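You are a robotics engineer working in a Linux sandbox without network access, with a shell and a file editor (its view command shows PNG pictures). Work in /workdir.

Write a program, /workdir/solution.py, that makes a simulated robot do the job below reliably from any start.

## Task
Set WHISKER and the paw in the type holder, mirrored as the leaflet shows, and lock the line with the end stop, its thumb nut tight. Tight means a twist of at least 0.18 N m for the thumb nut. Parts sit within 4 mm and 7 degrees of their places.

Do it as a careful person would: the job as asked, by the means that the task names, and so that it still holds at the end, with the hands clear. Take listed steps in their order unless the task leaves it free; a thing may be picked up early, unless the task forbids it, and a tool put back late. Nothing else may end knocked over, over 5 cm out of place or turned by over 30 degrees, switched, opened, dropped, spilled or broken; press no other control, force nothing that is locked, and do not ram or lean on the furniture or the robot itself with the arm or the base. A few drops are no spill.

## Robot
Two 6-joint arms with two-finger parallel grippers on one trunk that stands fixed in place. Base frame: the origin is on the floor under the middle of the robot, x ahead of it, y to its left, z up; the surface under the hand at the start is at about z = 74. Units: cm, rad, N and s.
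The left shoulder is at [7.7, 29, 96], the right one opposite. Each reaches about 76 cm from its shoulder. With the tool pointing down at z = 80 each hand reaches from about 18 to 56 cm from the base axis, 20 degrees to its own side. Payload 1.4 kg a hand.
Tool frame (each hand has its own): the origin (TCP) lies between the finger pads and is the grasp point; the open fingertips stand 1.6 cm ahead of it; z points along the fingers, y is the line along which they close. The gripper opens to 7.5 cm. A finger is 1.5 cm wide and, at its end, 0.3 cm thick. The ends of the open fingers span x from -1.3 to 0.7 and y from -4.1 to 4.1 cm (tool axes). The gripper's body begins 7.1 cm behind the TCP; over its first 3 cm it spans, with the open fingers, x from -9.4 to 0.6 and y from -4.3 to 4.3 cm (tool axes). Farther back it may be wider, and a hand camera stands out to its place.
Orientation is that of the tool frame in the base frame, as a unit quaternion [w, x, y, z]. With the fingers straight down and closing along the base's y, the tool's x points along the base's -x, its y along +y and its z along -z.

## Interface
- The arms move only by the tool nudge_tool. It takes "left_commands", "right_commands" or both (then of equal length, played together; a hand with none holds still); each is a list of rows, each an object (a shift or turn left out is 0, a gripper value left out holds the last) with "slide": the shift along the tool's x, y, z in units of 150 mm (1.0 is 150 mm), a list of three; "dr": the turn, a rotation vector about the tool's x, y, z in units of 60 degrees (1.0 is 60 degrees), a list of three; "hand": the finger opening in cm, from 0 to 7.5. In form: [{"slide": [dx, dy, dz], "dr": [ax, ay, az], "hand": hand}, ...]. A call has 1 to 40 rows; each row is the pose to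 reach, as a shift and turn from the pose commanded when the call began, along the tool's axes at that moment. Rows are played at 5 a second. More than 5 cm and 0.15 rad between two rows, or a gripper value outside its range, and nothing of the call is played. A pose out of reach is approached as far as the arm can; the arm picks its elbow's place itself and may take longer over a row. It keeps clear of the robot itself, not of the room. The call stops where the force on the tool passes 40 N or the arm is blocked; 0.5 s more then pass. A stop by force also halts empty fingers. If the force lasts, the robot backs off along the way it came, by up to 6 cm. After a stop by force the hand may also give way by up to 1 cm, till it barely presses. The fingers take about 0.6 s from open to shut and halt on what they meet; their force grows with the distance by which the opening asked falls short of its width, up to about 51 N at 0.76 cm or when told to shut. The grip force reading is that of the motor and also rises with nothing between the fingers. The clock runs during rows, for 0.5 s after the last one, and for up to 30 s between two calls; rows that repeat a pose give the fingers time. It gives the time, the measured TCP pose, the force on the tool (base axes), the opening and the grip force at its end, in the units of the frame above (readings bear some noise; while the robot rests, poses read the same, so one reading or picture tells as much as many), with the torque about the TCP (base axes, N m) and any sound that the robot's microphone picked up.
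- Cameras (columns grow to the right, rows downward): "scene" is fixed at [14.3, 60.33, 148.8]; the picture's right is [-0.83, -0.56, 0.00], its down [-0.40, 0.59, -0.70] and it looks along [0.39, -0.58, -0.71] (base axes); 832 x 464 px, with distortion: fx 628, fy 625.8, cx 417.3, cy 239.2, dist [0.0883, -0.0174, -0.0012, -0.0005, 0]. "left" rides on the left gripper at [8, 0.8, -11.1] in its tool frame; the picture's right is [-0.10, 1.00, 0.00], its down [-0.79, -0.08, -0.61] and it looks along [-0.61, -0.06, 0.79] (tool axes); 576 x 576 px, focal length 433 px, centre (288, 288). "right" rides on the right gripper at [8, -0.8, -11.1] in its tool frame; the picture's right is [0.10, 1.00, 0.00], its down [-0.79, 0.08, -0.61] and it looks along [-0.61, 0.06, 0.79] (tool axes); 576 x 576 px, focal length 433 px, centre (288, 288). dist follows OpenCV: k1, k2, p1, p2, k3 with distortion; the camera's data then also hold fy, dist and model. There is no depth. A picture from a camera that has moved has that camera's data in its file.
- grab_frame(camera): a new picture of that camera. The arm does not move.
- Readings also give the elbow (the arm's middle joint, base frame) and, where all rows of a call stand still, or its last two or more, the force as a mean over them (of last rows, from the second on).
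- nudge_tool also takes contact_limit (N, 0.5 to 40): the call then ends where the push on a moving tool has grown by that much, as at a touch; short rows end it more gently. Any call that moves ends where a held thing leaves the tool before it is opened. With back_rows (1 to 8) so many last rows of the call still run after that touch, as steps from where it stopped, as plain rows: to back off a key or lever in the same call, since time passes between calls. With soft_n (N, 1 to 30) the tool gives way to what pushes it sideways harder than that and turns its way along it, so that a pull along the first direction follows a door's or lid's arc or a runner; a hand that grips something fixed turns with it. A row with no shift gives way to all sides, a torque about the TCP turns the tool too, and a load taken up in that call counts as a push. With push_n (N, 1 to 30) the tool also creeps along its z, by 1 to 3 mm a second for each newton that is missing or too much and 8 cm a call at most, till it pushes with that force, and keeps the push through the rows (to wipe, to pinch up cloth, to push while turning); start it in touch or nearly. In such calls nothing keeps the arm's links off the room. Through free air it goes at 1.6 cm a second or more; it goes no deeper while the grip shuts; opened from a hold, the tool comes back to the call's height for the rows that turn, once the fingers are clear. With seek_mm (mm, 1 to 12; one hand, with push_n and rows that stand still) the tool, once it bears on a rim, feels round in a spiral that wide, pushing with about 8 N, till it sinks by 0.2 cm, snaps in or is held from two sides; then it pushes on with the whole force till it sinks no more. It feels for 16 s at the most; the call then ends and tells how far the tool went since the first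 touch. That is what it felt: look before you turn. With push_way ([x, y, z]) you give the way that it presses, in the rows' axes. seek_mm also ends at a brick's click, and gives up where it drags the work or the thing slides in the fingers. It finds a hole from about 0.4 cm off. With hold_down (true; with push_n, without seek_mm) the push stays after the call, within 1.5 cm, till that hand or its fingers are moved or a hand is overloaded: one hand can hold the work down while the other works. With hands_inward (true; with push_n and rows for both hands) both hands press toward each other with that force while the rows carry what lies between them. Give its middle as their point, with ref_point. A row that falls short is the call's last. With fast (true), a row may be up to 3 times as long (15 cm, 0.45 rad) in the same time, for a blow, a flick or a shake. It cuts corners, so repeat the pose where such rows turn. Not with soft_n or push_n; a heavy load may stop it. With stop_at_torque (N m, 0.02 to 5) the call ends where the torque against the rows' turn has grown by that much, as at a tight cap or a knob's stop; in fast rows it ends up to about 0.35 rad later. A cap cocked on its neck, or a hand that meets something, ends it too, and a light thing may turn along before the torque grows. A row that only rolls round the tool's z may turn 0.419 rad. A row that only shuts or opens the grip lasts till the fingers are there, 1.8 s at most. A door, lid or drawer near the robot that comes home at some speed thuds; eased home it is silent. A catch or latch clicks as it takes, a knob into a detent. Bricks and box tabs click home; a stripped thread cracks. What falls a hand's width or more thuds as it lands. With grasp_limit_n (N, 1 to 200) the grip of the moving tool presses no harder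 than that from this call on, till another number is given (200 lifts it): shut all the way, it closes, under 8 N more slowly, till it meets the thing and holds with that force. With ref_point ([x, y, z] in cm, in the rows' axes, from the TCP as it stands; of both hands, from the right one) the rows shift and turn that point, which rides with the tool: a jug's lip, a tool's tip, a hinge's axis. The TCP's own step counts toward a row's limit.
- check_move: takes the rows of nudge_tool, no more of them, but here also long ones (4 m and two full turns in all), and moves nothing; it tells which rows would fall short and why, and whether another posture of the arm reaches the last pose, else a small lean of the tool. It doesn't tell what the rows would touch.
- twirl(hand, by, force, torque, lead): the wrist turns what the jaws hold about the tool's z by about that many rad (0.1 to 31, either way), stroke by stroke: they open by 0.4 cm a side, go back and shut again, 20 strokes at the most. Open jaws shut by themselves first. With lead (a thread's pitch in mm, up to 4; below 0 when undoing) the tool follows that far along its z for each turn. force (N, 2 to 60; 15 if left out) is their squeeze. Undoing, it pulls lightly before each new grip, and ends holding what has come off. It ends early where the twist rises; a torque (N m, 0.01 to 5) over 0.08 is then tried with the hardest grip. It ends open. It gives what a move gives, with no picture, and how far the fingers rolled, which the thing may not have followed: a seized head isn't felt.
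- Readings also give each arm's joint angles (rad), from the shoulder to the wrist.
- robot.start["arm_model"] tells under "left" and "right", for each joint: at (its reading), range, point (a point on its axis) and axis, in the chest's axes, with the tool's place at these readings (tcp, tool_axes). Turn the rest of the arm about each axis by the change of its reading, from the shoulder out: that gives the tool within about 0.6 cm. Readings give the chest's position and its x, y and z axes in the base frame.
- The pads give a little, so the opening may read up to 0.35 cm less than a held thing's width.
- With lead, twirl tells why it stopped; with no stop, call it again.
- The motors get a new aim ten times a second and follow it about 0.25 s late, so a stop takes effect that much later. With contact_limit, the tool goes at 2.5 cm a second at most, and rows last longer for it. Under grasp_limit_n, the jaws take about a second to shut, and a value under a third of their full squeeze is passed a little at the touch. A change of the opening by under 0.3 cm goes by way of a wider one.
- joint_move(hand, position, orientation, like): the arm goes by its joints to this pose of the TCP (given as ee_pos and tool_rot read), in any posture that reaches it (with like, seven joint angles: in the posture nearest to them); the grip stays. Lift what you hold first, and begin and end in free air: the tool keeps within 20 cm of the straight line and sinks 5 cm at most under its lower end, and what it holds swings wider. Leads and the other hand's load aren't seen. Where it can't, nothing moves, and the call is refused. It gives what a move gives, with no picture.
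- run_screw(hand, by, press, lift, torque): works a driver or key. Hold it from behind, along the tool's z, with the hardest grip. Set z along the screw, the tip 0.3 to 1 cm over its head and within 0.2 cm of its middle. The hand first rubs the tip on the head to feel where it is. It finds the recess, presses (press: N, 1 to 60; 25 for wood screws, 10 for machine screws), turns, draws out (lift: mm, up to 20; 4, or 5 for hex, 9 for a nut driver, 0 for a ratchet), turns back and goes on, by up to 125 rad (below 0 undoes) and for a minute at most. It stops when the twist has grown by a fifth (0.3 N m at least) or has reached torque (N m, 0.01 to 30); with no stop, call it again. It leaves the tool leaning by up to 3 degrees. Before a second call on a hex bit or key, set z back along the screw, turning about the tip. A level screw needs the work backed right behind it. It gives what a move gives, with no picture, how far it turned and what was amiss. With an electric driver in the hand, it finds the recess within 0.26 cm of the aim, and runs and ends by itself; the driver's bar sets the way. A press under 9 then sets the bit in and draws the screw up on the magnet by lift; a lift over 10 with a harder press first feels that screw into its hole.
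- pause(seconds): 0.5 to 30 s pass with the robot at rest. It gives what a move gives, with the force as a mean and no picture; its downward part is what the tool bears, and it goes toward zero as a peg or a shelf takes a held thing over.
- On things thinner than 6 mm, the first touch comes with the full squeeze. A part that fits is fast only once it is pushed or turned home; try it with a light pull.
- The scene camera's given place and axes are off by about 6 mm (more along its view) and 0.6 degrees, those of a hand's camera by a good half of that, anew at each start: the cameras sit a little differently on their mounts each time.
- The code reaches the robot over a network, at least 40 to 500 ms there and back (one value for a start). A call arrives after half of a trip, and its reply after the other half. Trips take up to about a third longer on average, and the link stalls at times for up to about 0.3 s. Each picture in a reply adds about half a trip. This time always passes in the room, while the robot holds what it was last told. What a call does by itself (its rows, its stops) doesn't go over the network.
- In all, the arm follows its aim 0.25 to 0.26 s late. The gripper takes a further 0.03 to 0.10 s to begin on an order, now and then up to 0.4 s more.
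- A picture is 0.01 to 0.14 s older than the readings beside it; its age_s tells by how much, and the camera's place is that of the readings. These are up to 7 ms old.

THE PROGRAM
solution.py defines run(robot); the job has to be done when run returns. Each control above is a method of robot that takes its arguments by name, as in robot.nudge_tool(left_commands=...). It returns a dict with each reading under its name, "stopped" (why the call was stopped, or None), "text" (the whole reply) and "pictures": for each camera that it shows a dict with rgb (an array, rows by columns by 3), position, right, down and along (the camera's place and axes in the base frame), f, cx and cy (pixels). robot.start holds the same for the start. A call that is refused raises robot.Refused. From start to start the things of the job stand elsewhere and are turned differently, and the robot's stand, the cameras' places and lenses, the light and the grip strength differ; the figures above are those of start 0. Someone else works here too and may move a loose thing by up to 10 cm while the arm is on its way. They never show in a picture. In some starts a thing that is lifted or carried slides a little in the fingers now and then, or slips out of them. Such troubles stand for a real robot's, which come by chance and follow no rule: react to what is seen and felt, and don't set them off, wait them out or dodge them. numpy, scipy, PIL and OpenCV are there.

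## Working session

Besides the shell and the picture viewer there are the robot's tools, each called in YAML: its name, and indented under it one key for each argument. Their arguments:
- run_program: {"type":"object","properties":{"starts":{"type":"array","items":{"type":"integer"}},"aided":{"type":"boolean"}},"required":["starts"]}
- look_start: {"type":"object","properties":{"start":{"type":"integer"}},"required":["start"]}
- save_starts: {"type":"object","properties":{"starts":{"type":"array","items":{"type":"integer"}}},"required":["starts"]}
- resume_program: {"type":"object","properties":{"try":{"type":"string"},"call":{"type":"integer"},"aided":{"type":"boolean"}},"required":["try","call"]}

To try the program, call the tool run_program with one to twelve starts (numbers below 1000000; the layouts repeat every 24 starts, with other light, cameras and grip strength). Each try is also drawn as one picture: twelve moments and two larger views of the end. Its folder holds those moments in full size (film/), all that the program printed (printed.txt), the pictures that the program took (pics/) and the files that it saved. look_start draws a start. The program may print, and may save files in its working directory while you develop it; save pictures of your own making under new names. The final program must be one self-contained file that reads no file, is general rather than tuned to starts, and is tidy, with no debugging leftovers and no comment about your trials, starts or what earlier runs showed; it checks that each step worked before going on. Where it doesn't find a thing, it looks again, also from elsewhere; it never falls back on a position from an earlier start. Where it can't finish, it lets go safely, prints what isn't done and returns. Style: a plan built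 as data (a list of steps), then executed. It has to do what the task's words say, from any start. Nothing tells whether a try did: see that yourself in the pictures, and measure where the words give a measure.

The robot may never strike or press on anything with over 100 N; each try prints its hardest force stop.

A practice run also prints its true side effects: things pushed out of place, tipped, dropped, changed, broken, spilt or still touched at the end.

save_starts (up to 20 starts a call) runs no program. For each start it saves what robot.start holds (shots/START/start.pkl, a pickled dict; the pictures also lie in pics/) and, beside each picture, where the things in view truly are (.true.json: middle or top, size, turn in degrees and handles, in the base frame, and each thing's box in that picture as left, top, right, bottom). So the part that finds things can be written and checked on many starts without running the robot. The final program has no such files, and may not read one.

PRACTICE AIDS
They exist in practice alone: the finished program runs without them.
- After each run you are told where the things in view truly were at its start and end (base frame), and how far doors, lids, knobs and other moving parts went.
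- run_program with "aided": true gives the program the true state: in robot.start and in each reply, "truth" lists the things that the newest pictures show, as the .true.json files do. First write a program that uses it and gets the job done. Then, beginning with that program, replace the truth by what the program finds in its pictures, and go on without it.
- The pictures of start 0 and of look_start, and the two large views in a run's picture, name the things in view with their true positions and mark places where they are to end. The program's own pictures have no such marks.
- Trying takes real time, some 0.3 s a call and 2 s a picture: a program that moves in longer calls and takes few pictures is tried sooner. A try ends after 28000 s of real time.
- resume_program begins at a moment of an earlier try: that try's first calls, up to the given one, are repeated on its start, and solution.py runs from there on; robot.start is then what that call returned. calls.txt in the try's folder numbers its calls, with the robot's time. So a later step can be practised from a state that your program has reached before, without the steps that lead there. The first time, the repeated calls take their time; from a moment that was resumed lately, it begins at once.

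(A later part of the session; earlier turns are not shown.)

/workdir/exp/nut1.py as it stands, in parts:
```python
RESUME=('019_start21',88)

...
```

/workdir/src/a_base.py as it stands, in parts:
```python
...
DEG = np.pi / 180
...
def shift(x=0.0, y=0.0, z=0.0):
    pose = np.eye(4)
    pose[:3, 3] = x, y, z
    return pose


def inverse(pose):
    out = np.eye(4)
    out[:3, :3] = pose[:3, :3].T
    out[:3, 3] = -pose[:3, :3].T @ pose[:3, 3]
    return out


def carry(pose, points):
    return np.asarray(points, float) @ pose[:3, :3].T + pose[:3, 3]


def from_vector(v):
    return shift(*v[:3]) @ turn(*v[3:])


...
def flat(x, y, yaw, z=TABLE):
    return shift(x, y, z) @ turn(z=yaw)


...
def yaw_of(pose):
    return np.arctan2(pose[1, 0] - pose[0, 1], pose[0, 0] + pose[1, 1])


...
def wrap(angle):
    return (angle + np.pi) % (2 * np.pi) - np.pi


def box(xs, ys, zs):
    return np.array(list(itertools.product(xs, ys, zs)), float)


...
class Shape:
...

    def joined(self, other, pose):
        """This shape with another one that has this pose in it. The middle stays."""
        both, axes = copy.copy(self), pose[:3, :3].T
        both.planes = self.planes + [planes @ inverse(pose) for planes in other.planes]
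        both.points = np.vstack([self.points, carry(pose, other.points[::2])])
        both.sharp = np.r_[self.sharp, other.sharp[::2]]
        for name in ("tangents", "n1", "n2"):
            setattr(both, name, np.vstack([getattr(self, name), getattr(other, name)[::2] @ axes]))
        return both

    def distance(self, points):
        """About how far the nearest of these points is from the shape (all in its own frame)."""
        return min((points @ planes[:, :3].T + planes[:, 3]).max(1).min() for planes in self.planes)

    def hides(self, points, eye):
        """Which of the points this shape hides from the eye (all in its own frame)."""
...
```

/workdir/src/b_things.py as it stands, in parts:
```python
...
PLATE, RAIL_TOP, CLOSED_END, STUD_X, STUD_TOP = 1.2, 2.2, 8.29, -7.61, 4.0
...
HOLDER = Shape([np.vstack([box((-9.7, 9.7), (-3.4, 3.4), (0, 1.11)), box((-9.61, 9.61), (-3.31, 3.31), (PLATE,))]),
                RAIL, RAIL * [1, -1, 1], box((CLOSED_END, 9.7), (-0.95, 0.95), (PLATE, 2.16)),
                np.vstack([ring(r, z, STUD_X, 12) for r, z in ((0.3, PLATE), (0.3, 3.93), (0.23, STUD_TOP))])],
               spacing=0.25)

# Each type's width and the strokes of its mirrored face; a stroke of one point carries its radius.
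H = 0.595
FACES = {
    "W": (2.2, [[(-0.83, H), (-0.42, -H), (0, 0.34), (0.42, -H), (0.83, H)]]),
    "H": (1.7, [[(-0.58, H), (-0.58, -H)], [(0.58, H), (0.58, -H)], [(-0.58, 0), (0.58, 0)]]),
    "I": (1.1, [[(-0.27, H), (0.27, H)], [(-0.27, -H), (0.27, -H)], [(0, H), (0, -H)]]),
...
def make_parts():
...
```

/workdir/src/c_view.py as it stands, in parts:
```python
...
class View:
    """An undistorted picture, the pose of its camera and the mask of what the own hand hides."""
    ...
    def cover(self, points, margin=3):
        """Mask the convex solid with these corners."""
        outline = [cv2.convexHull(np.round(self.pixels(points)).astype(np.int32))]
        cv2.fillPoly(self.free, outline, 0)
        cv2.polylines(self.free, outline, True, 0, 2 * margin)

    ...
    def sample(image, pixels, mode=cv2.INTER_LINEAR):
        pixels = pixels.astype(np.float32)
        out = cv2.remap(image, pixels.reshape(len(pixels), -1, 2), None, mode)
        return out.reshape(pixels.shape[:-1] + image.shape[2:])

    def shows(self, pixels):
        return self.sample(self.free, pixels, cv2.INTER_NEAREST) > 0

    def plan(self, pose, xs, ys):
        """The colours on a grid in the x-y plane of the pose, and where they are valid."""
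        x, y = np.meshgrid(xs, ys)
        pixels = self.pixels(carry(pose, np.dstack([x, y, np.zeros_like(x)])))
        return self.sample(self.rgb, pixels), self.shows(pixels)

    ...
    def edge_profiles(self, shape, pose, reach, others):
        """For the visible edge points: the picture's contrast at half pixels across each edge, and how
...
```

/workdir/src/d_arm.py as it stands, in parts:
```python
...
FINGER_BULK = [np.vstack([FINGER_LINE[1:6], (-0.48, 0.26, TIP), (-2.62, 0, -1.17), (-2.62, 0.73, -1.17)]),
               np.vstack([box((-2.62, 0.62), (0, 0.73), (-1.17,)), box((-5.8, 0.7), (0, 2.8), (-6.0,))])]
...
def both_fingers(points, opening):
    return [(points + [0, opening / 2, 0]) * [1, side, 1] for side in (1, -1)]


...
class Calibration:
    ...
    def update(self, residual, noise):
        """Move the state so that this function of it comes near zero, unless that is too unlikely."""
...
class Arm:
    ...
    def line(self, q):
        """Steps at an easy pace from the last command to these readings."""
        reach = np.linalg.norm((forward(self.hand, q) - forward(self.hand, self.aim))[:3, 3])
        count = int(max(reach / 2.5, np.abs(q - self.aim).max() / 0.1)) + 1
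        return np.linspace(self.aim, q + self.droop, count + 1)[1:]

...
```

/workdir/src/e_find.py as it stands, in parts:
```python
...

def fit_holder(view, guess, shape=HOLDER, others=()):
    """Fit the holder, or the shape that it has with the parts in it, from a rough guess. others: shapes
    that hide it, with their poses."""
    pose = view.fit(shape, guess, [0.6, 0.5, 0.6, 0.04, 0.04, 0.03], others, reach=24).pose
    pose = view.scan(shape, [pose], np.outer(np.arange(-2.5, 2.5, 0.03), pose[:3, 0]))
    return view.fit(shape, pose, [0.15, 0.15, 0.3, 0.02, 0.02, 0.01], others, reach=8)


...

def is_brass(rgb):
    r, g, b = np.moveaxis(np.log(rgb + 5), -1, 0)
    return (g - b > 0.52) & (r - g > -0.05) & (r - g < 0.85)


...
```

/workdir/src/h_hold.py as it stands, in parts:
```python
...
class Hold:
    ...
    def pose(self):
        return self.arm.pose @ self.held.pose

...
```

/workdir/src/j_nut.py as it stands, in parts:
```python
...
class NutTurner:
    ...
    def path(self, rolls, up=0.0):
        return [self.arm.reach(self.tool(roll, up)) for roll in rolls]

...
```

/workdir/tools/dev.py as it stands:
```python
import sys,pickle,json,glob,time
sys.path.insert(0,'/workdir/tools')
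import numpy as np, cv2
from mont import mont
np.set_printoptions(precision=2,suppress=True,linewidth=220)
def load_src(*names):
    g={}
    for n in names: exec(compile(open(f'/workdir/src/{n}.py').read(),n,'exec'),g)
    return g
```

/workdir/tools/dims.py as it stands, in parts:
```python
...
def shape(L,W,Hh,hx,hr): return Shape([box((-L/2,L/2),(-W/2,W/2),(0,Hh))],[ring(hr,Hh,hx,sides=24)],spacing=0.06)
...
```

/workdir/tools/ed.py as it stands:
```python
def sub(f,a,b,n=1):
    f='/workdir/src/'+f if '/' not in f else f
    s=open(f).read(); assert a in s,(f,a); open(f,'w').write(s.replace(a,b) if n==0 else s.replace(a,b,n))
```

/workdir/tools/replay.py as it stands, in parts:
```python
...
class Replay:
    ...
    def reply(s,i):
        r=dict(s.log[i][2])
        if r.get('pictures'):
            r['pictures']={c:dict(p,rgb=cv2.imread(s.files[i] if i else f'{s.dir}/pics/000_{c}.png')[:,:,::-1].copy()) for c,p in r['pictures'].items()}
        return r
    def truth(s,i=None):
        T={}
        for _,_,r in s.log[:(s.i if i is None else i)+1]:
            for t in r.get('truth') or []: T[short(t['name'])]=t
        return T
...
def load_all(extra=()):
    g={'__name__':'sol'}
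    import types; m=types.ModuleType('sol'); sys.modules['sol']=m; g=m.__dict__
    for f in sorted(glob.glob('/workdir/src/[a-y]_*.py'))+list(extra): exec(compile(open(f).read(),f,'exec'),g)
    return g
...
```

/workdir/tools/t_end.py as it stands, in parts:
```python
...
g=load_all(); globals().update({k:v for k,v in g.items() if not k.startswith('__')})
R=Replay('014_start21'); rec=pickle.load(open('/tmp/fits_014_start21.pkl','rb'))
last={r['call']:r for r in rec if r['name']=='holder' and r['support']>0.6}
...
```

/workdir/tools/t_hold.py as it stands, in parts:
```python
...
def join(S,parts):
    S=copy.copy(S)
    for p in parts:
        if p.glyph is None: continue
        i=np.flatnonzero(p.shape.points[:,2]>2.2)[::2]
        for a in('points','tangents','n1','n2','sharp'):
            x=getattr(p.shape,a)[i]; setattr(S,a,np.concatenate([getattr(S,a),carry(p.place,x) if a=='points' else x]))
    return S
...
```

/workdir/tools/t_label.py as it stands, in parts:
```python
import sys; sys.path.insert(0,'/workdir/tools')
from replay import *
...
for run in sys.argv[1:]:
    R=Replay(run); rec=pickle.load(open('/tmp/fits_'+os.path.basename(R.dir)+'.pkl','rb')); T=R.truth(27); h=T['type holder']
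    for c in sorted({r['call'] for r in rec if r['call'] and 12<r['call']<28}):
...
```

View /workdir/view/a.png

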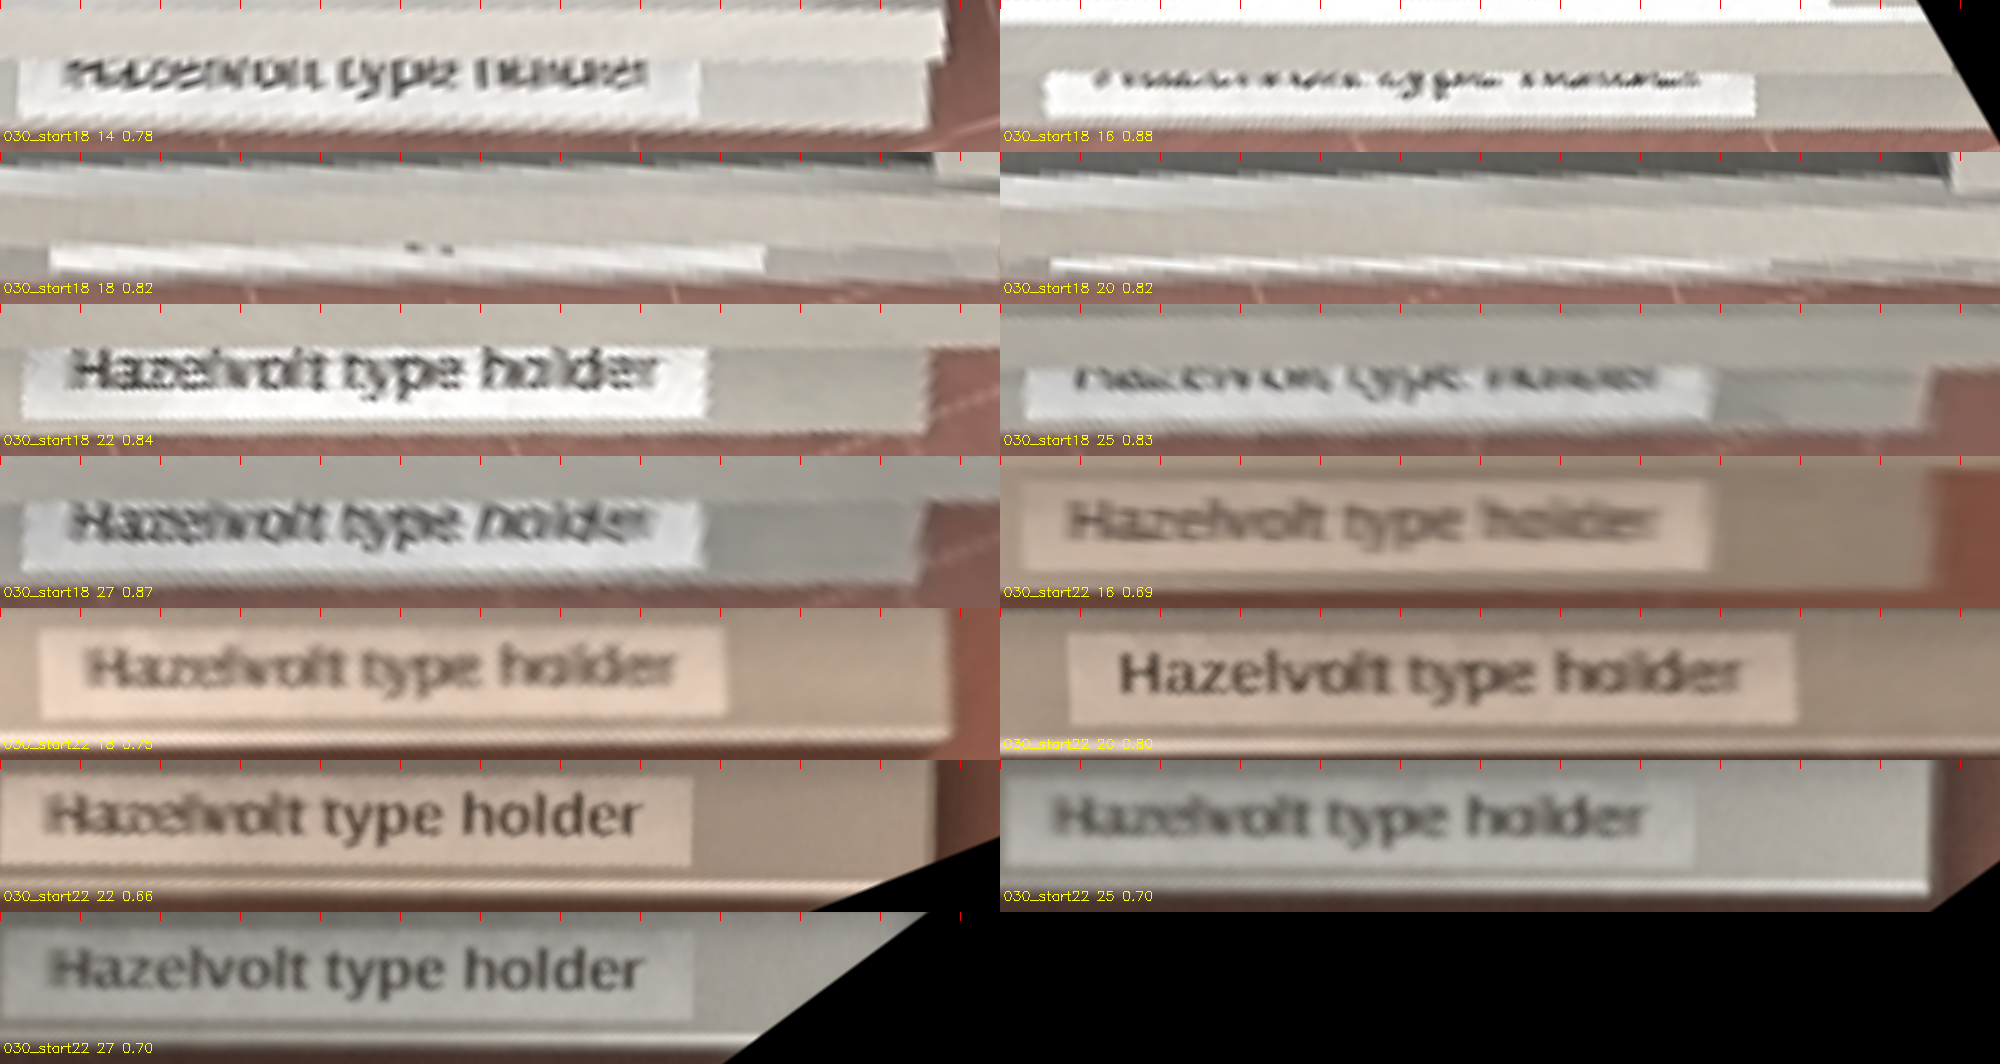

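```bash
cd /workdir && cat tools/t_cal.py | head -40; cat tools/ed.py; cat > tools/t_print.py <<'E'
# learn the label's ink profile from close views
import sys; sys.path.insert(0,'/workdir/tools')
from replay import *
g=load_all(); globals().update({k:v for k,v in g.items() if not k.startswith('__')})
xs=np.arange(-3,10.6,0.01); rows=[]
for run in ('030_start18','030_start22','019_start21','015_start3'):
    R=Replay(run); rec=pickle.load(open('/tmp/fits_'+os.path.basename(R.dir)+'.pkl','rb'))
    for c in sorted({r['call'] for r in rec if r['call'] and r['call']>30}):
        rs=[r for r in rec if r['call']==c and r['name']=='holder']
        if not rs or rs[-1]['support']<0.62: continue
        r=rs[-1]; v=View(list(R.reply(c)['pictures'].values())[0],r['eye'].copy())
        for bulk in FINGER_BULK:
            for f in both_fingers(bulk,r['opening']): v.cover(f,3)
        v.cover(box((-9.4,0.7),(-8,8),(-9,-6.1)),8); v.pose=np.eye(4)
        rgb,ok=v.plan(r['seen']@shift(z=PLATE),xs,np.arange(-2.75,-2.34,0.1))
        if ok[:,100:1000].all() and not HOLDER.hides(np.array([[2,-2.3,PLATE]]),inverse(r['seen'])[:3,3])[0]:
            t=np.log(rgb+20).mean(0); rows.append((run,c,t,ok.all(0),np.linalg.norm(carry(r['seen'],[2.5,-2.5,1.2]))))
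pickle.dump(rows,open('/tmp/rows.pkl','wb')); print(len(rows))
im=np.vstack([np.repeat((np.exp(t[None,:,::-1])-20)*ok[None,:,None],8,0) for _,_,t,ok,_ in rows]).clip(0,255).astype(np.uint8)
for x in range(-3,11): cv2.line(im,((x+3)*100,0),((x+3)*100,6),(0,0,255),1)
cv2.line(im,(1270,0),(1270,len(im)),(0,255,0),1)
cv2.imwrite('/workdir/view/a.png',im)
E
python3 tools/t_print.py
```

```text
from sv import *
def calibrate(run,verbose=False):
    R,cal,arms,V=survey_views(run); mat=find_mat(V); first=True; out=[]
    for v in V:
        v.arm.aim_view(v); g=guess_holder(v,mat)
        fs=[fit_holder(v,g@turn(z=a)) for a in(0,np.pi)]
        t=v.truth['type holder']; Tt=flat(*t['centre'][:2],t['yaw']*DEG)
        if abs(wrap(yaw_of(fs[0].pose)-yaw_of(Tt)))>np.pi/2: fs=fs[::-1]
        f=fs[0]; e=to_vector(inverse(Tt)@f.pose); ok=None
        if f.support>0.55 and f.shown>0.35:
            if first: cal.loosen_holder(10,1,f.pose); first=False
            ok=cal.see_holder(v,f)
        if verbose: print(v.i,v.arm.hand[0],'d %.0f sup %.2f/%.2f shown %.2f ink %.3f/%.3f'%(np.linalg.norm(v.pose[:3,3]-Tt[:3,3]),f.support,fs[1].support,f.shown,label_ink(v,f.pose),label_ink(v,fs[1].pose)),e[:3],e[3:]/DEG,ok)
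    for v in V: v.arm.aim_view(v)
    e=to_vector(inverse(Tt)@cal.holder)
    print(run,'holder err',e[:2],'%.1f'%(e[5]/DEG),'mat',mat,find_mat(V))
    return R,cal,arms,V,find_mat(V)
if __name__=='__main__':
    for k in range(24,36): calibrate(f'008_start{k}',k in(26,29,33))
def sub(f,a,b,n=1):
    f='/workdir/src/'+f if '/' not in f else f
    s=open(f).read(); assert a in s,(f,a); open(f,'w').write(s.replace(a,b) if n==0 else s.replace(a,b,n))
57
```

View /workdir/view/a.png

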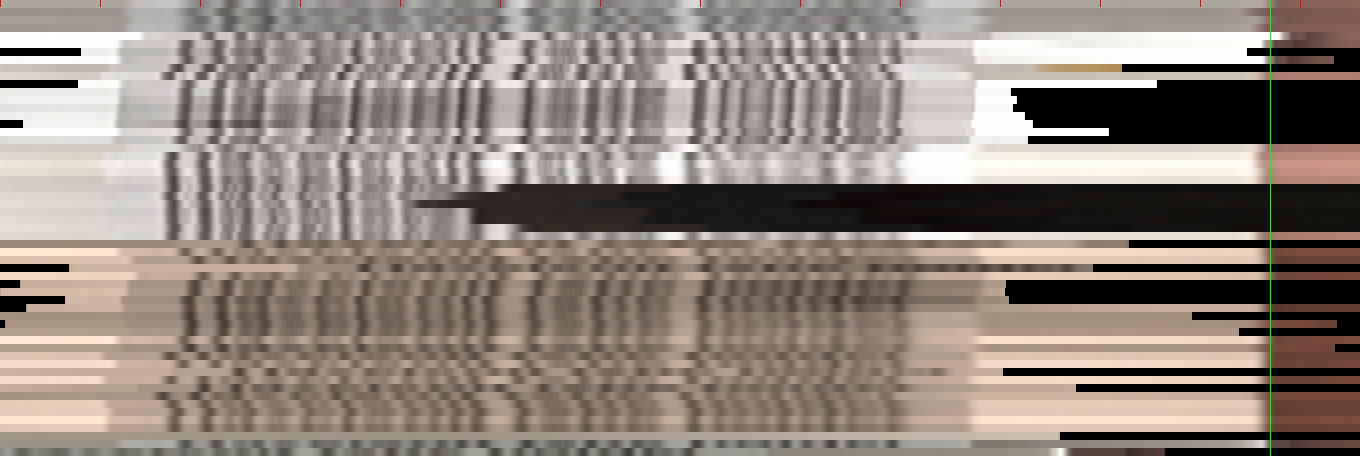

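```bash
cd /workdir && cat tools/sv.py; cat > tools/t_print.py <<'E'
# learn the label's ink profile
import sys; sys.path.insert(0,'/workdir/tools')
from replay import *
g=load_all(); globals().update({k:v for k,v in g.items() if not k.startswith('__')})
xs=np.arange(-11,11,0.01); rows=[]
for run in ('030_start18','030_start22','019_start21','015_start3','014_start21'):
    R=Replay(run); rec=pickle.load(open('/tmp/fits_'+os.path.basename(R.dir)+'.pkl','rb'))
    for c in sorted({r['call'] for r in rec if r['call'] and r['call']>8}):
        h=R.truth(max(c,27))['type holder']
        rs=[r for r in rec if r['call']==c and r['name']=='holder' and abs(wrap(yaw_of(r['cam']@r['seen'])-h['yaw']*DEG))<0.5]
        if not rs or rs[-1]['support']<0.62: continue
        r=rs[-1]; v=View(list(R.reply(c)['pictures'].values())[0],r['eye'].copy())
        for bulk in FINGER_BULK:
            for f in both_fingers(bulk,r['opening']): v.cover(f,3)
        v.cover(box((-9.4,0.7),(-8,8),(-9,-6.1)),8); v.pose=np.eye(4)
        rgb,ok=v.plan(r['seen']@shift(z=PLATE),xs,np.arange(-2.75,-2.34,0.1))
        if ok[:,900:1800].all() and not HOLDER.hides(np.array([[2,-2.3,PLATE]]),inverse(r['seen'])[:3,3])[0]:
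            t=np.log(rgb+20).mean(0); rows.append((run,c,t,ok.all(0),np.linalg.norm(carry(r['seen'],[2.5,-2.5,1.2]))))
def ink(t): return ndimage.grey_closing(t[:,1],70)-t[:,1]
both=[]
for run,c,t,ok,d in rows:
    s=ndimage.gaussian_filter1d(t[:,2]-t[:,0],5,order=1)
    if ok[100:170].all() and ok[2030:2100].all():
        a=xs[60:200][s[60:200].argmax()]; b=xs[2000:2140][s[2000:2140].argmin()]
        both.append((np.interp(xs,(xs-(a+b)/2)*19.3/(b-a),ink(t)),run,c,a,b,d))
ref=np.mean([b[0] for b in both],0)
def align(p,ref):
    best=[]
    for sc in np.arange(0.94,1.06,0.004):
        for sh in np.arange(-0.5,0.5,0.01):
            q=np.interp(xs[900:1800],(xs-2.5)*sc+2.5+sh,p); best.append((np.corrcoef(q,ref[900:1800])[0,1],sc,sh))
    return max(best)
for it in range(2):
    A=[align(b[0],ref) for b in both]; m=np.median(A,0)
    ref=np.mean([np.interp(xs,(xs-2.5)*(a[1]/m[1])+2.5+a[2]-m[2],b[0]) for a,b in zip(A,both)],0)
for a,b in zip(A,both): print(b[1:3],np.array(b[3:]),np.round(a,3))
Q=[]
for run,c,t,ok,d in rows:
    a=align(ink(t),ref)
    if a[0]>0.8: Q.append(np.interp(xs,(xs-2.5)*a[1]+2.5+a[2],ink(t)))
ref=np.mean(Q,0); print(len(Q))
p=np.interp(np.arange(-1.4,6.25,0.05),xs,ref); s=''.join(str(int(round(9*v/p.max()))) for v in p); print(len(s),s)
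im=np.repeat((255-255*np.array([ref]+[b[0] for b in both]).clip(0,0.6)/0.6)[:,800:1900],14,0).astype(np.uint8); cv2.imwrite('/workdir/view/a.png',im)
E
python3 tools/t_print.py
```

```text
from replay import *
G=load_all(); globals().update({k:v for k,v in G.items() if not k.startswith('__')})
def survey_views(run):
    R=Replay(run); cal=Calibration(); arms={h:Arm(R,h,cal) for h in HANDS}; V=[]
    for i,(name,kw,r) in enumerate(R.log):
        if name=='grab_frame':
            R.i=i-1; v=arms[kw['camera']].look(); v.truth=R.truth(); v.seen={short(t['name']) for t in r['truth']}; v.i=i; V.append(v)
            a=arms[kw['camera']]; mine=[x for x in V if x.arm is a]
            if len(mine)==3:
                a.find_fingers(mine)
                for j,x in enumerate(mine):
                    R.i=x.i-1; y=a.look(); x.free=y.free; x.pose=y.pose
    return R,cal,arms,V
if __name__=='__main__':
    ims=[]
    for k in (25,29,33,35):
        R,cal,arms,V=survey_views(f'008_start{k}')
        xs=np.arange(82,16,-0.1); ys=np.arange(58,-36,-0.1); acc=np.zeros((len(ys),len(xs),3),np.uint8); best=np.full(acc.shape[:2],1e9)
        for h in HANDS:
            for v in [v for v in V if v.arm.hand==h][:3]:
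                rgb,ok=v.plan(shift(z=TABLE),xs,ys); d=np.hypot(xs[None]-v.pose[0,3],ys[:,None]-v.pose[1,3]); m=ok&(d<best); acc[m]=rgb[m][:,::-1]; best[m]=d[m]
        ims.append(acc.transpose(1,0,2).copy())
    mont(ims,2,'view/a.png')
('030_start18', 83) [-9.77  9.72 27.29] [ 0.76  1.   -0.07]
('030_start18', 85) [-9.79  9.56 25.76] [ 0.82  1.   -0.1 ]
('030_start18', 98) [-9.76  9.69 27.41] [ 0.8   1.   -0.08]
('030_start18', 100) [-9.78  9.61 25.55] [ 0.9  1.  -0.1]
('030_start18', 166) [-9.67  9.7  20.78] [0.92 1.   0.08]
('030_start18', 190) [-9.66  9.7  20.4 ] [0.92 1.   0.07]
('030_start18', 428) [-9.99  9.59 23.6 ] [0.87 1.   0.  ]
('030_start18', 440) [-10.02   9.62  23.82] [ 0.89  1.   -0.01]
('030_start18', 453) [-10.01   9.62  23.63] [ 0.9   1.   -0.01]
('030_start22', 18) [-9.64  9.9  30.41] [ 0.83  1.01 -0.12]
('030_start22', 22) [-9.85  9.69 22.93] [0.8  1.   0.16]
('030_start22', 25) [-9.8   9.66 29.5 ] [0.77 1.   0.1 ]
('019_start21', 18) [-9.67  9.71 31.59] [0.87 1.   0.1 ]
('019_start21', 22) [-9.81  9.66 27.28] [ 0.93  1.   -0.04]
('019_start21', 27) [-9.72  9.66 32.57] [ 0.84  1.01 -0.1 ]
('015_start3', 18) [-10.4    9.72  30.39] [0.84 1.   0.09]
('015_start3', 27) [-10.03   9.72  26.93] [0.87 1.   0.09]
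('015_start3', 85) [-9.67  9.69 20.6 ] [0.92 1.   0.09]
('014_start21', 18) [-9.69  9.95 31.23] [ 0.89  1.   -0.02]
('014_start21', 20) [-9.96  9.67 27.59] [0.93 1.   0.01]
('014_start21', 25) [-9.72  9.64 32.53] [ 0.85  1.01 -0.11]
('014_start21', 87) [-9.68  9.67 21.54] [0.93 1.   0.08]
77
153 000001695101496114434751023432004543331157302443431036422363147304861000015941124444311673125521454333100000684003521342124411451135313672035433311352000
```

```bash
cd /workdir && cp -r src /tmp/src_bak1 && python3 - <<'E'
import sys; sys.path.insert(0,'tools')
from ed import sub
s=open('src/a_base.py').read()
a=s.index('    def joined(self'); b=s.index('    def distance(self')
s=s[:a]+'''    def joined(self, other, pose):
        """This shape with the bulk of another one that has this pose in it. The edges stay its own."""
        both = copy.copy(self)
        both.planes = self.planes + [planes @ inverse(pose) for planes in other.planes]
        return both

    def along_x(self):
        """This shape with only those edges that run along its x."""
        part, keep = copy.copy(self), np.abs(self.tangents[:, 0]) > 0.999
        for name in ("points", "tangents", "n1", "n2", "sharp"):
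            setattr(part, name, getattr(self, name)[keep])
        return part

'''+s[b:]
open('src/a_base.py','w').write(s)
sub('b_things.py','''               spacing=0.25)
''','''               spacing=0.25)

# Flat strips along the holder, as y and z, and how dark the print on the first one is every 0.05 cm.
STRIPS = ((-2.55, PLATE), (2.55, PLATE), (-1.4, RAIL_TOP), (1.4, RAIL_TOP))
PRINT = np.array(list("0" * 157 + "16951014961144347510234320045433311573024434310364223631473048610000159411244"
                      "4431167312552145433310000068400352134212441145113531367203543331135200" + "0" * 57), float)
''')
s=open('src/e_find.py').read()
a=s.index('def fit_holder('); b=s.index('def is_brass')
s=s[:a]+'''def lengthwise(view, poses, shape, others, slides):
    """For each of these like poses, shifted along its x by each of the slides (in steps of 0.05 cm): how well
    the holder's ends and the print on its label show there."""
    xs, eye = np.arange(-260, 261) / 20, view.pose[:3, 3]
    scores = np.zeros((len(poses), len(slides)))
    for y, z in STRIPS:
        strip = box(xs, y + np.array([-0.18, -0.06, 0.06, 0.18]), (z,))
        clear = ~shape.hides(strip.clip(-7, 7), carry(inverse(poses[0]), eye))
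        for other, place in others:
            clear &= ~other.hides(carry(inverse(place) @ poses[0], strip), carry(inverse(place), eye))
        pixels = np.array([view.pixels(carry(pose, strip)) for pose in poses])
        valid = (view.shows(pixels) & clear).reshape(len(poses), -1, 4).all(2)
        valid = ndimage.binary_erosion(valid, np.ones((1, 9)))
        r, g, b = np.moveaxis(view.sample(view.tone, pixels).reshape(len(poses), -1, 4, 3).mean(2), 2, 0)
        greyer = ndimage.gaussian_filter1d(b - r, 1.2, order=1) * valid
        for side in (1, -1):
            step = np.maximum(-side * greyer[:, 260 + 193 * side + slides], 0)
            scores += step / (step + 0.04)
        if (y, z) == STRIPS[0]:
            ink = (ndimage.grey_closing(g, (1, 14)) - g) * valid * (np.abs(xs - 2.5) < 7)
            prints = np.array([np.roll(np.pad(PRINT, 80), slide) for slide in slides])
            ink, prints = (v - ndimage.gaussian_filter1d(v, 25) for v in (ink, prints))
            norms = np.outer(np.linalg.norm(ink * valid, axis=1) + 0.1, np.linalg.norm(prints, axis=1))
            scores += 5 * (ink * valid) @ prints.T / norms
    return scores


def fit_holder(view, guess, shape=HOLDER, others=(), doubt=1.0):
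    """Fit the holder, or the shape that it has with the parts in it, from a guess with this much doubt (1: rough).
    others: shapes that hide it, with their poses. Its long edges tell all but where it lies along them and,
    seen from the side, how far it is; its ends and its label tell the rest."""
    spread = np.array([1e-3, 0.5, 0.6, 0.04, 0.04, 0.03]) * doubt
    fit = view.fit(shape.along_x(), guess, spread, others, reach=round(10 + 14 * doubt))
    if fit.cov is None:
        return fit
    cov = np.linalg.inv(np.linalg.inv(fit.cov) + np.diag(spread ** -2))
    tries = np.random.default_rng(0).normal(size=(40, 6)) * np.linspace(0, 2, 40)[:, None]
    poses = [fit.pose @ shift(*shape.middle) @ from_vector(v) @ shift(*-shape.middle)
             for v in tries @ np.linalg.cholesky(cov).T]
    slides = np.arange(-round(50 * doubt), round(50 * doubt) + 1)
    scores = lengthwise(view, poses, shape, others, slides) - 0.01 * np.sum(tries ** 2, 1)[:, None]
    best, slide = np.unravel_index(scores.argmax(), scores.shape)
    fit = view.fit(shape, poses[best] @ shift(slides[slide] / 20), [0.04, 0.1, 0.1, 0.01, 0.01, 0.01], others, reach=2)
    fit.marks = scores.max()
    fit.margin = scores.max() - scores[:, np.abs(slides - slides[slide]) > 4].max() #D
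    fit.pick = best, slides[slide] #D
    return fit


'''+s[b:]
open('src/e_find.py','w').write(s)
E
python3 - <<'E'
import sys; sys.path.insert(0,'/workdir/tools')
from replay import *
g=load_all(); print(len(g['PRINT']))
E
cat > tools/t_spot.py <<'E'
# refit the holder in recorded pictures with a held part; error of the part's place against the truth
import sys; sys.path.insert(0,'/workdir/tools')
from replay import *
g=load_all(); globals().update({k:v for k,v in g.items() if not k.startswith('__')})
P=make_parts(); names=list(P); rng=np.random.default_rng(1); doubt=float(sys.argv[1]); every=int(sys.argv[2])
for run in sys.argv[3:]:
    R=Replay(run); rec=pickle.load(open('/tmp/fits_'+os.path.basename(R.dir)+'.pkl','rb')); E={}; t0=time.time(); k=0
    for c in sorted({r['call'] for r in rec if r['call']})[::every]:
        last={r['name']:r for r in rec if r['call']==c}; parts=[n for n in last if n in P]
        if 'holder' in last and len(parts)==1 and last['holder']['opening']<3:
            n=parts[0]; r=last['holder']; T=R.truth(c); h,t=T['type holder'],T[n]
            p=carry(inverse(flat(*h['centre'][:2],h['yaw']*DEG)),t['centre'])-[0,0,t['size'][2]/2]
            v=View(list(R.reply(c)['pictures'].values())[0],r['eye'].copy())
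            for bulk in FINGER_BULK:
                for f in both_fingers(bulk,r['opening']): v.cover(f,3)
            v.cover(box((-9.4,0.7),(-8,8),(-9,-6.1)),8); v.pose=r['cam']; X=r['cam']@last[n]['seen']; S=HOLDER
            for m in names[:names.index(n)]: S=S.joined(P[m].shape,P[m].place)
            G=r['cam']@r['seen']; G=G@shift(((inverse(G)@X)[:3,3]-p)[0])
            G=G@from_vector(rng.normal(0,1,6)*[0.8,0.3,0.3,0.012,0.012,0.02]*doubt)
            f=fit_holder(v,G,S,[(P[n].shape,X)],doubt); e=(inverse(f.pose)@X)[:3,3]-p; k+=1
            E.setdefault(n,[]).append(np.r_[e,f.support,f.marks,f.margin,np.sqrt(f.cov[0,0])])
            if np.abs(e).max()>0.3 or f.margin<0.4: print('  bad',c,n,e,'%.2f marks %.2f margin %.2f'%(f.support,f.marks,f.margin),f.pick)
    print(run,'%.2fs'%((time.time()-t0)/k)); [print('  ',n,len(e),np.mean(e,0),np.std(e,0)[:3]) for n,e in E.items()]
E
python3 tools/t_spot.py 1 2 030_start22 > /tmp/o1 & python3 tools/t_spot.py 1 2 030_start18 >/tmp/o2; wait; cat /tmp/o1 /tmp/o2
```

```text
361
  bad 299 I [ 0.58 -4.36  0.79] 0.28 marks 0.57 margin 0.01 (np.int64(0), np.int64(-38))
  bad 313 I [0.98 3.07 0.92] 0.24 marks 0.57 margin 0.11 (np.int64(8), np.int64(7))
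  bad 365 S [ 0.34 -0.04 -0.13] 0.64 marks 4.21 margin 2.80 (np.int64(28), np.int64(-7))
  bad 369 S [ 0.34  0.04 -0.12] 0.63 marks 4.27 margin 2.82 (np.int64(16), np.int64(-15))
  bad 373 S [ 0.35  0.04 -0.15] 0.66 marks 4.14 margin 2.76 (np.int64(23), np.int64(-20))
  bad 377 S [ 0.4   0.06 -0.18] 0.62 marks 4.22 margin 2.77 (np.int64(19), np.int64(10))
  bad 382 S [ 0.36  0.09 -0.15] 0.60 marks 4.19 margin 2.72 (np.int64(27), np.int64(2))
  bad 386 S [ 0.32  0.09 -0.14] 0.62 marks 4.27 margin 2.81 (np.int64(19), np.int64(3))
  bad 390 S [ 0.31 -0.04 -0.14] 0.63 marks 4.16 margin 2.69 (np.int64(22), np.int64(20))
  bad 394 S [ 0.43  0.08 -0.17] 0.65 marks 4.27 margin 2.82 (np.int64(7), np.int64(-17))
  bad 403 S [ 0.4  -0.01 -0.33] 0.52 marks 4.09 margin 2.70 (np.int64(20), np.int64(-24))
  bad 446 S [ 0.34 -0.08 -0.14] 0.62 marks 4.50 margin 2.97 (np.int64(7), np.int64(-1))
  bad 459 S [ 0.38 -0.04 -0.11] 0.63 marks 4.01 margin 2.58 (np.int64(7), np.int64(-10))
  bad 463 S [ 0.44  0.04 -0.26] 0.54 marks 4.07 margin 2.67 (np.int64(27), np.int64(16))
  bad 467 S [ 0.37  0.   -0.19] 0.59 marks 4.11 margin 2.66 (np.int64(7), np.int64(-11))
  bad 472 S [ 0.33 -0.05 -0.2 ] 0.56 marks 4.16 margin 2.72 (np.int64(22), np.int64(-13))
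  bad 476 S [ 0.39 -0.01 -0.21] 0.60 marks 4.41 margin 3.00 (np.int64(35), np.int64(-9))
  bad 480 S [ 0.38  0.01 -0.31] 0.52 marks 4.09 margin 2.72 (np.int64(15), np.int64(3))
  bad 484 S [ 0.39  0.02 -0.13] 0.58 marks 4.10 margin 2.78 (np.int64(16), np.int64(-22))
  bad 488 S [ 0.37 -0.04 -0.19] 0.60 marks 4.07 margin 2.67 (np.int64(7), np.int64(-3))
030_start22 0.29s
   W 4 [ 0.13 -0.04 -0.13  0.7   4.47  2.79  0.1 ] [0.01 0.03 0.05]
   H 8 [ 0.19 -0.01 -0.16  0.67  4.18  2.64  0.17] [0.05 0.04 0.06]
   I 10 [ 0.24 -0.09  0.17  0.52  3.77  2.13  0.24] [0.31 1.69 0.35]
   S 29 [ 0.31  0.01 -0.18  0.6   4.15  2.73  0.78] [0.09 0.05 0.06]
  bad 390 R [ 0.35 -0.02 -0.15] 0.66 marks 5.01 margin 2.63 (np.int64(11), np.int64(13))
  bad 394 R [ 0.3  -0.03 -0.11] 0.67 marks 4.68 margin 2.82 (np.int64(15), np.int64(0))
  bad 421 paw [ 0.31  0.05 -0.06] 0.62 marks 2.67 margin 0.96 (np.int64(24), np.int64(-19))
  bad 673 end stop [0.1  0.44 0.16] 0.43 marks 2.05 margin 0.41 (np.int64(33), np.int64(-14))
  bad 840 end stop [ 0.1   0.39 -0.04] 0.51 marks 2.23 margin 1.08 (np.int64(35), np.int64(-6))
030_start18 0.23s
   W 4 [-0.15  0.02 -0.    0.71  3.83  2.01  0.02] [0.07 0.07 0.04]
   H 3 [-0.17  0.05 -0.05  0.72  5.2   2.99  0.02] [0.04 0.05 0.03]
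   I 2 [-0.21  0.01 -0.07  0.74  5.22  3.32  0.01] [0.05 0.03 0.01]
   S 3 [ 0.25 -0.02 -0.12  0.73  4.29  2.59  1.22] [0.03 0.02 0.04]
   K 4 [-0.18 -0.   -0.07  0.68  4.46  2.49  0.11] [0.06 0.07 0.06]
   E 4 [ 0.    0.03 -0.14  0.68  4.21  2.13  0.14] [0.17 0.02 0.06]
   R 4 [ 0.28 -0.02 -0.12  0.69  4.    1.97  0.04] [0.06 0.03 0.03]
   paw 4 [ 0.26  0.03 -0.11  0.64  3.96  2.06  0.02] [0.06 0.04 0.04]
   end stop 63 [0.08 0.05 0.13 0.64 2.67 1.65 0.03] [0.05 0.07 0.04]
```

```bash
cd /workdir && cat > tools/cases.py <<'E'
import sys; sys.path.insert(0,'/workdir/tools')
from replay import *
g=load_all(); globals().update({k:v for k,v in g.items() if not k.startswith('__')})
P=make_parts(); names=list(P)
def cases(runs,per=4):
    for run in runs:
        R=Replay(run); rec=pickle.load(open('/tmp/fits_'+os.path.basename(R.dir)+'.pkl','rb')); G={}
        for c in sorted({r['call'] for r in rec if r['call']}):
            last={r['name']:r for r in rec if r['call']==c}; parts=[n for n in last if n in P]
            if 'holder' in last and len(parts)==1 and last['holder']['opening']<3: G.setdefault(parts[0],[]).append((c,last))
        for n,L in G.items():
            for c,last in L[::max(1,len(L)//per)]:
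                r=last['holder']; T=R.truth(c); h,t=T['type holder'],T[n]
                p=carry(inverse(flat(*h['centre'][:2],h['yaw']*DEG)),t['centre'])-[0,0,t['size'][2]/2]
                pic=list(R.reply(c)['pictures'].values())[0]; X=r['cam']@last[n]['seen']; S=HOLDER
                for m in names[:names.index(n)]: S=S.joined(P[m].shape,P[m].place)
                H=r['cam']@r['seen']; H=H@shift(((inverse(H)@X)[:3,3]-p)[0])
                yield run,c,n,pic,r,X,H,S,p
def mkview(pic,r):
    v=View(pic,r['eye'].copy())
    for bulk in FINGER_BULK:
        for f in both_fingers(bulk,r['opening']): v.cover(f,3)
    v.cover(box((-9.4,0.7),(-8,8),(-9,-6.1)),8); v.pose=r['cam']; return v
E
cat > tools/t_bias.py <<'E'
from cases import *
C=list(cases(['030_start18','030_start22','019_start21','015_start3']))
for mode in sys.argv[1:]:
    E={}
    for run,c,n,pic,r,X,H,S,p in C:
        v=mkview(pic,r); f=fit_holder(v,H,S,[(P[n].shape,X)],0.4)
        if f.marks<1.5: continue
        if mode!='log':
            gam=float(mode); I=cv2.GaussianBlur((v.rgb+20)**gam,(0,0),0.6); v.tone=I/gam; M=cv2.GaussianBlur((v.rgb+20)**gam,(0,0),3)
            def ep(shape,pose,reach,others,v=v,M=M):
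                out=View.edge_profiles(v,shape,pose,reach,others)
                keep=v.tone; v.tone=M; smp=v.sample; got=[]
                v.sample=lambda im,px,mode=cv2.INTER_LINEAR:(got.append(smp(im,px,mode)) or got[-1])
                View.edge_profiles(v,shape,pose,reach,others); del v.sample; v.tone=keep
                m=[x for x in got if x.ndim==3][1]; m=m[:,m.shape[1]//2].mean(1)
                return out[0]/m[:,None],out[1],out[2]
            v.edge_profiles=ep
        X2=v.fit(P[n].shape,X,[0.25,0.05,0.25,0.008,0.048,0.008 if P[n].alike else 1e-4],[(S,f.pose)],reach=2)
        f=v.fit(S,f.pose,[0.04,0.1,0.2,0.01,0.01,0.01],[(P[n].shape,X)],reach=2)
        e=(inverse(f.pose)@X2.pose)[:3,3]-p; ray=(inverse(f.pose)@v.pose)[:3,3]-p-[0,0,1.5]; ray/=-np.linalg.norm(ray)
        up=np.cross(ray,[0,1,0])*np.sign(ray[0])
        E.setdefault((run[4:],n,int(np.sign(ray[0]))),[]).append(np.r_[e,e@ray,e@up,f.support,X2.support])
    print(mode,'  x y z depth up sup sup')
    for k,e in E.items(): print('  ',k,len(e),np.mean(e,0))
    A=np.array([np.mean(e,0) for e in E.values()]); print('  all',A.mean(0),A.std(0))
E
python3 tools/t_bias.py log > /tmp/o1 & python3 tools/t_bias.py 1 2.2 >/tmp/o2; wait; cat /tmp/o1 /tmp/o2
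```

```text
log   x y z depth up sup sup
   ('start18', 'W', -1) 7 [-0.12  0.03  0.01  0.03  0.12  0.71  0.94]
   ('start18', 'H', -1) 6 [-0.18  0.05 -0.03  0.13  0.12  0.72  0.94]
   ('start18', 'I', -1) 5 [-0.2  -0.01 -0.08  0.18  0.11  0.7   0.97]
   ('start18', 'S', 1) 5 [ 0.23 -0.   -0.15  0.27  0.02  0.72  0.92]
   ('start18', 'K', -1) 7 [-0.12  0.02 -0.06  0.12  0.06  0.69  0.98]
   ('start18', 'E', -1) 5 [-0.2   0.03 -0.17  0.26  0.05  0.67  0.98]
   ('start18', 'R', 1) 7 [ 0.3  -0.   -0.13  0.31  0.1   0.69  0.87]
   ('start18', 'paw', 1) 5 [ 0.18  0.02 -0.08  0.18  0.06  0.68  0.91]
   ('start18', 'end stop', 1) 4 [ 0.1   0.06  0.09 -0.02  0.14  0.65  0.91]
   ('start22', 'W', 1) 7 [ 0.11 -0.03 -0.11  0.15  0.02  0.71  0.96]
   ('start22', 'H', 1) 5 [ 0.18 -0.01 -0.22  0.28  0.02  0.68  0.88]
   ('start22', 'I', 1) 3 [ 0.21  0.02 -0.07  0.22  0.04  0.54  0.87]
   ('start22', 'S', 1) 4 [ 0.32 -0.01 -0.22  0.39  0.03  0.62  0.87]
   ('start21', 'end stop', -1) 5 [ 0.08 -0.01  0.13 -0.15  0.    0.75  0.89]
   ('start21', 'thumb nut', 1) 5 [ 0.19 -0.08 -0.05  0.16  0.13  0.69  0.89]
   ('start3', 'W', 1) 7 [0.15 0.02 0.02 0.07 0.14 0.78 0.95]
   ('start3', 'H', -1) 7 [-0.14 -0.07 -0.08  0.14  0.06  0.69  0.96]
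   ('start3', 'I', -1) 4 [-0.28 -0.03 -0.14  0.32 -0.02  0.61  0.8 ]
  all [ 0.04 -0.   -0.07  0.17  0.07  0.68  0.91] [0.19 0.04 0.09 0.13 0.05 0.05 0.05]
1   x y z depth up sup sup
   ('start18', 'W', -1) 7 [-0.11  0.03  0.09 -0.04  0.13  0.68  0.9 ]
   ('start18', 'H', -1) 6 [-0.16  0.05  0.02  0.08  0.14  0.72  0.94]
   ('start18', 'I', -1) 5 [-0.17 -0.01 -0.02  0.11  0.13  0.68  0.95]
   ('start18', 'S', 1) 5 [ 0.22 -0.   -0.14  0.26  0.03  0.74  0.91]
   ('start18', 'K', -1) 7 [-0.1   0.02  0.    0.06  0.08  0.69  0.97]
   ('start18', 'E', -1) 5 [-0.19  0.03 -0.13  0.22  0.06  0.68  0.95]
   ('start18', 'R', 1) 7 [ 0.31 -0.01 -0.12  0.31  0.11  0.71  0.86]
   ('start18', 'paw', 1) 5 [ 0.18  0.02 -0.07  0.18  0.07  0.7   0.89]
   ('start18', 'end stop', 1) 4 [ 0.08  0.06  0.12 -0.05  0.13  0.69  0.92]
   ('start22', 'W', 1) 7 [ 0.07 -0.04 -0.03  0.07  0.04  0.73  0.97]
   ('start22', 'H', 1) 5 [ 0.12 -0.01 -0.09  0.14  0.05  0.71  0.92]
   ('start22', 'I', 1) 3 [ 0.23  0.02 -0.06  0.23  0.06  0.56  0.91]
   ('start22', 'S', 1) 4 [ 0.3  -0.01 -0.16  0.33  0.07  0.65  0.84]
   ('start21', 'end stop', -1) 5 [ 0.09 -0.02  0.16 -0.19  0.01  0.75  0.89]
   ('start21', 'thumb nut', 1) 5 [ 0.14 -0.07  0.03  0.07  0.13  0.72  0.9 ]
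   ('start3', 'W', 1) 7 [ 0.12  0.02  0.08 -0.    0.15  0.76  0.96]
   ('start3', 'H', -1) 7 [-0.12 -0.07 -0.04  0.1   0.07  0.7   0.96]
   ('start3', 'I', -1) 4 [-0.24 -0.03 -0.11  0.26 -0.01  0.62  0.84]
  all [ 0.04 -0.   -0.03  0.12  0.08  0.69  0.91] [0.17 0.03 0.09 0.13 0.05 0.05 0.04]
2.2   x y z depth up sup sup
   ('start18', 'W', -1) 7 [-0.09  0.03  0.15 -0.11  0.14  0.64  0.83]
   ('start18', 'H', -1) 6 [-0.14  0.05  0.05  0.04  0.15  0.68  0.92]
   ('start18', 'I', -1) 5 [-0.15 -0.01  0.03  0.06  0.14  0.65  0.94]
   ('start18', 'S', 1) 5 [ 0.22  0.   -0.13  0.25  0.03  0.75  0.91]
   ('start18', 'K', -1) 7 [-0.09  0.02  0.05  0.01  0.1   0.66  0.95]
   ('start18', 'E', -1) 5 [-0.18  0.03 -0.1   0.19  0.07  0.68  0.93]
   ('start18', 'R', 1) 7 [ 0.31 -0.01 -0.1   0.3   0.12  0.71  0.84]
   ('start18', 'paw', 1) 5 [ 0.18  0.02 -0.06  0.17  0.08  0.7   0.88]
   ('start18', 'end stop', 1) 4 [ 0.05  0.06  0.14 -0.08  0.13  0.69  0.9 ]
   ('start22', 'W', 1) 7 [ 0.04 -0.04  0.03  0.    0.05  0.71  0.91]
   ('start22', 'H', 1) 5 [ 0.08 -0.01  0.    0.05  0.07  0.7   0.92]
   ('start22', 'I', 1) 3 [ 0.24  0.01 -0.04  0.23  0.08  0.64  0.9 ]
   ('start22', 'S', 1) 4 [ 0.26 -0.01 -0.09  0.26  0.1   0.68  0.83]
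   ('start21', 'end stop', -1) 5 [ 0.1  -0.02  0.19 -0.22  0.02  0.75  0.88]
   ('start21', 'thumb nut', 1) 5 [ 0.16 -0.09  0.03  0.08  0.15  0.65  0.85]
   ('start3', 'W', 1) 7 [ 0.11  0.02  0.11 -0.04  0.15  0.74  0.91]
   ('start3', 'H', -1) 7 [-0.1  -0.06  0.01  0.05  0.09  0.67  0.96]
   ('start3', 'I', -1) 4 [-0.27 -0.04 -0.13  0.3  -0.02  0.62  0.82]
  all [ 0.04 -0.    0.01  0.09  0.09  0.68  0.89] [0.17 0.04 0.1  0.15 0.05 0.04 0.04]
```

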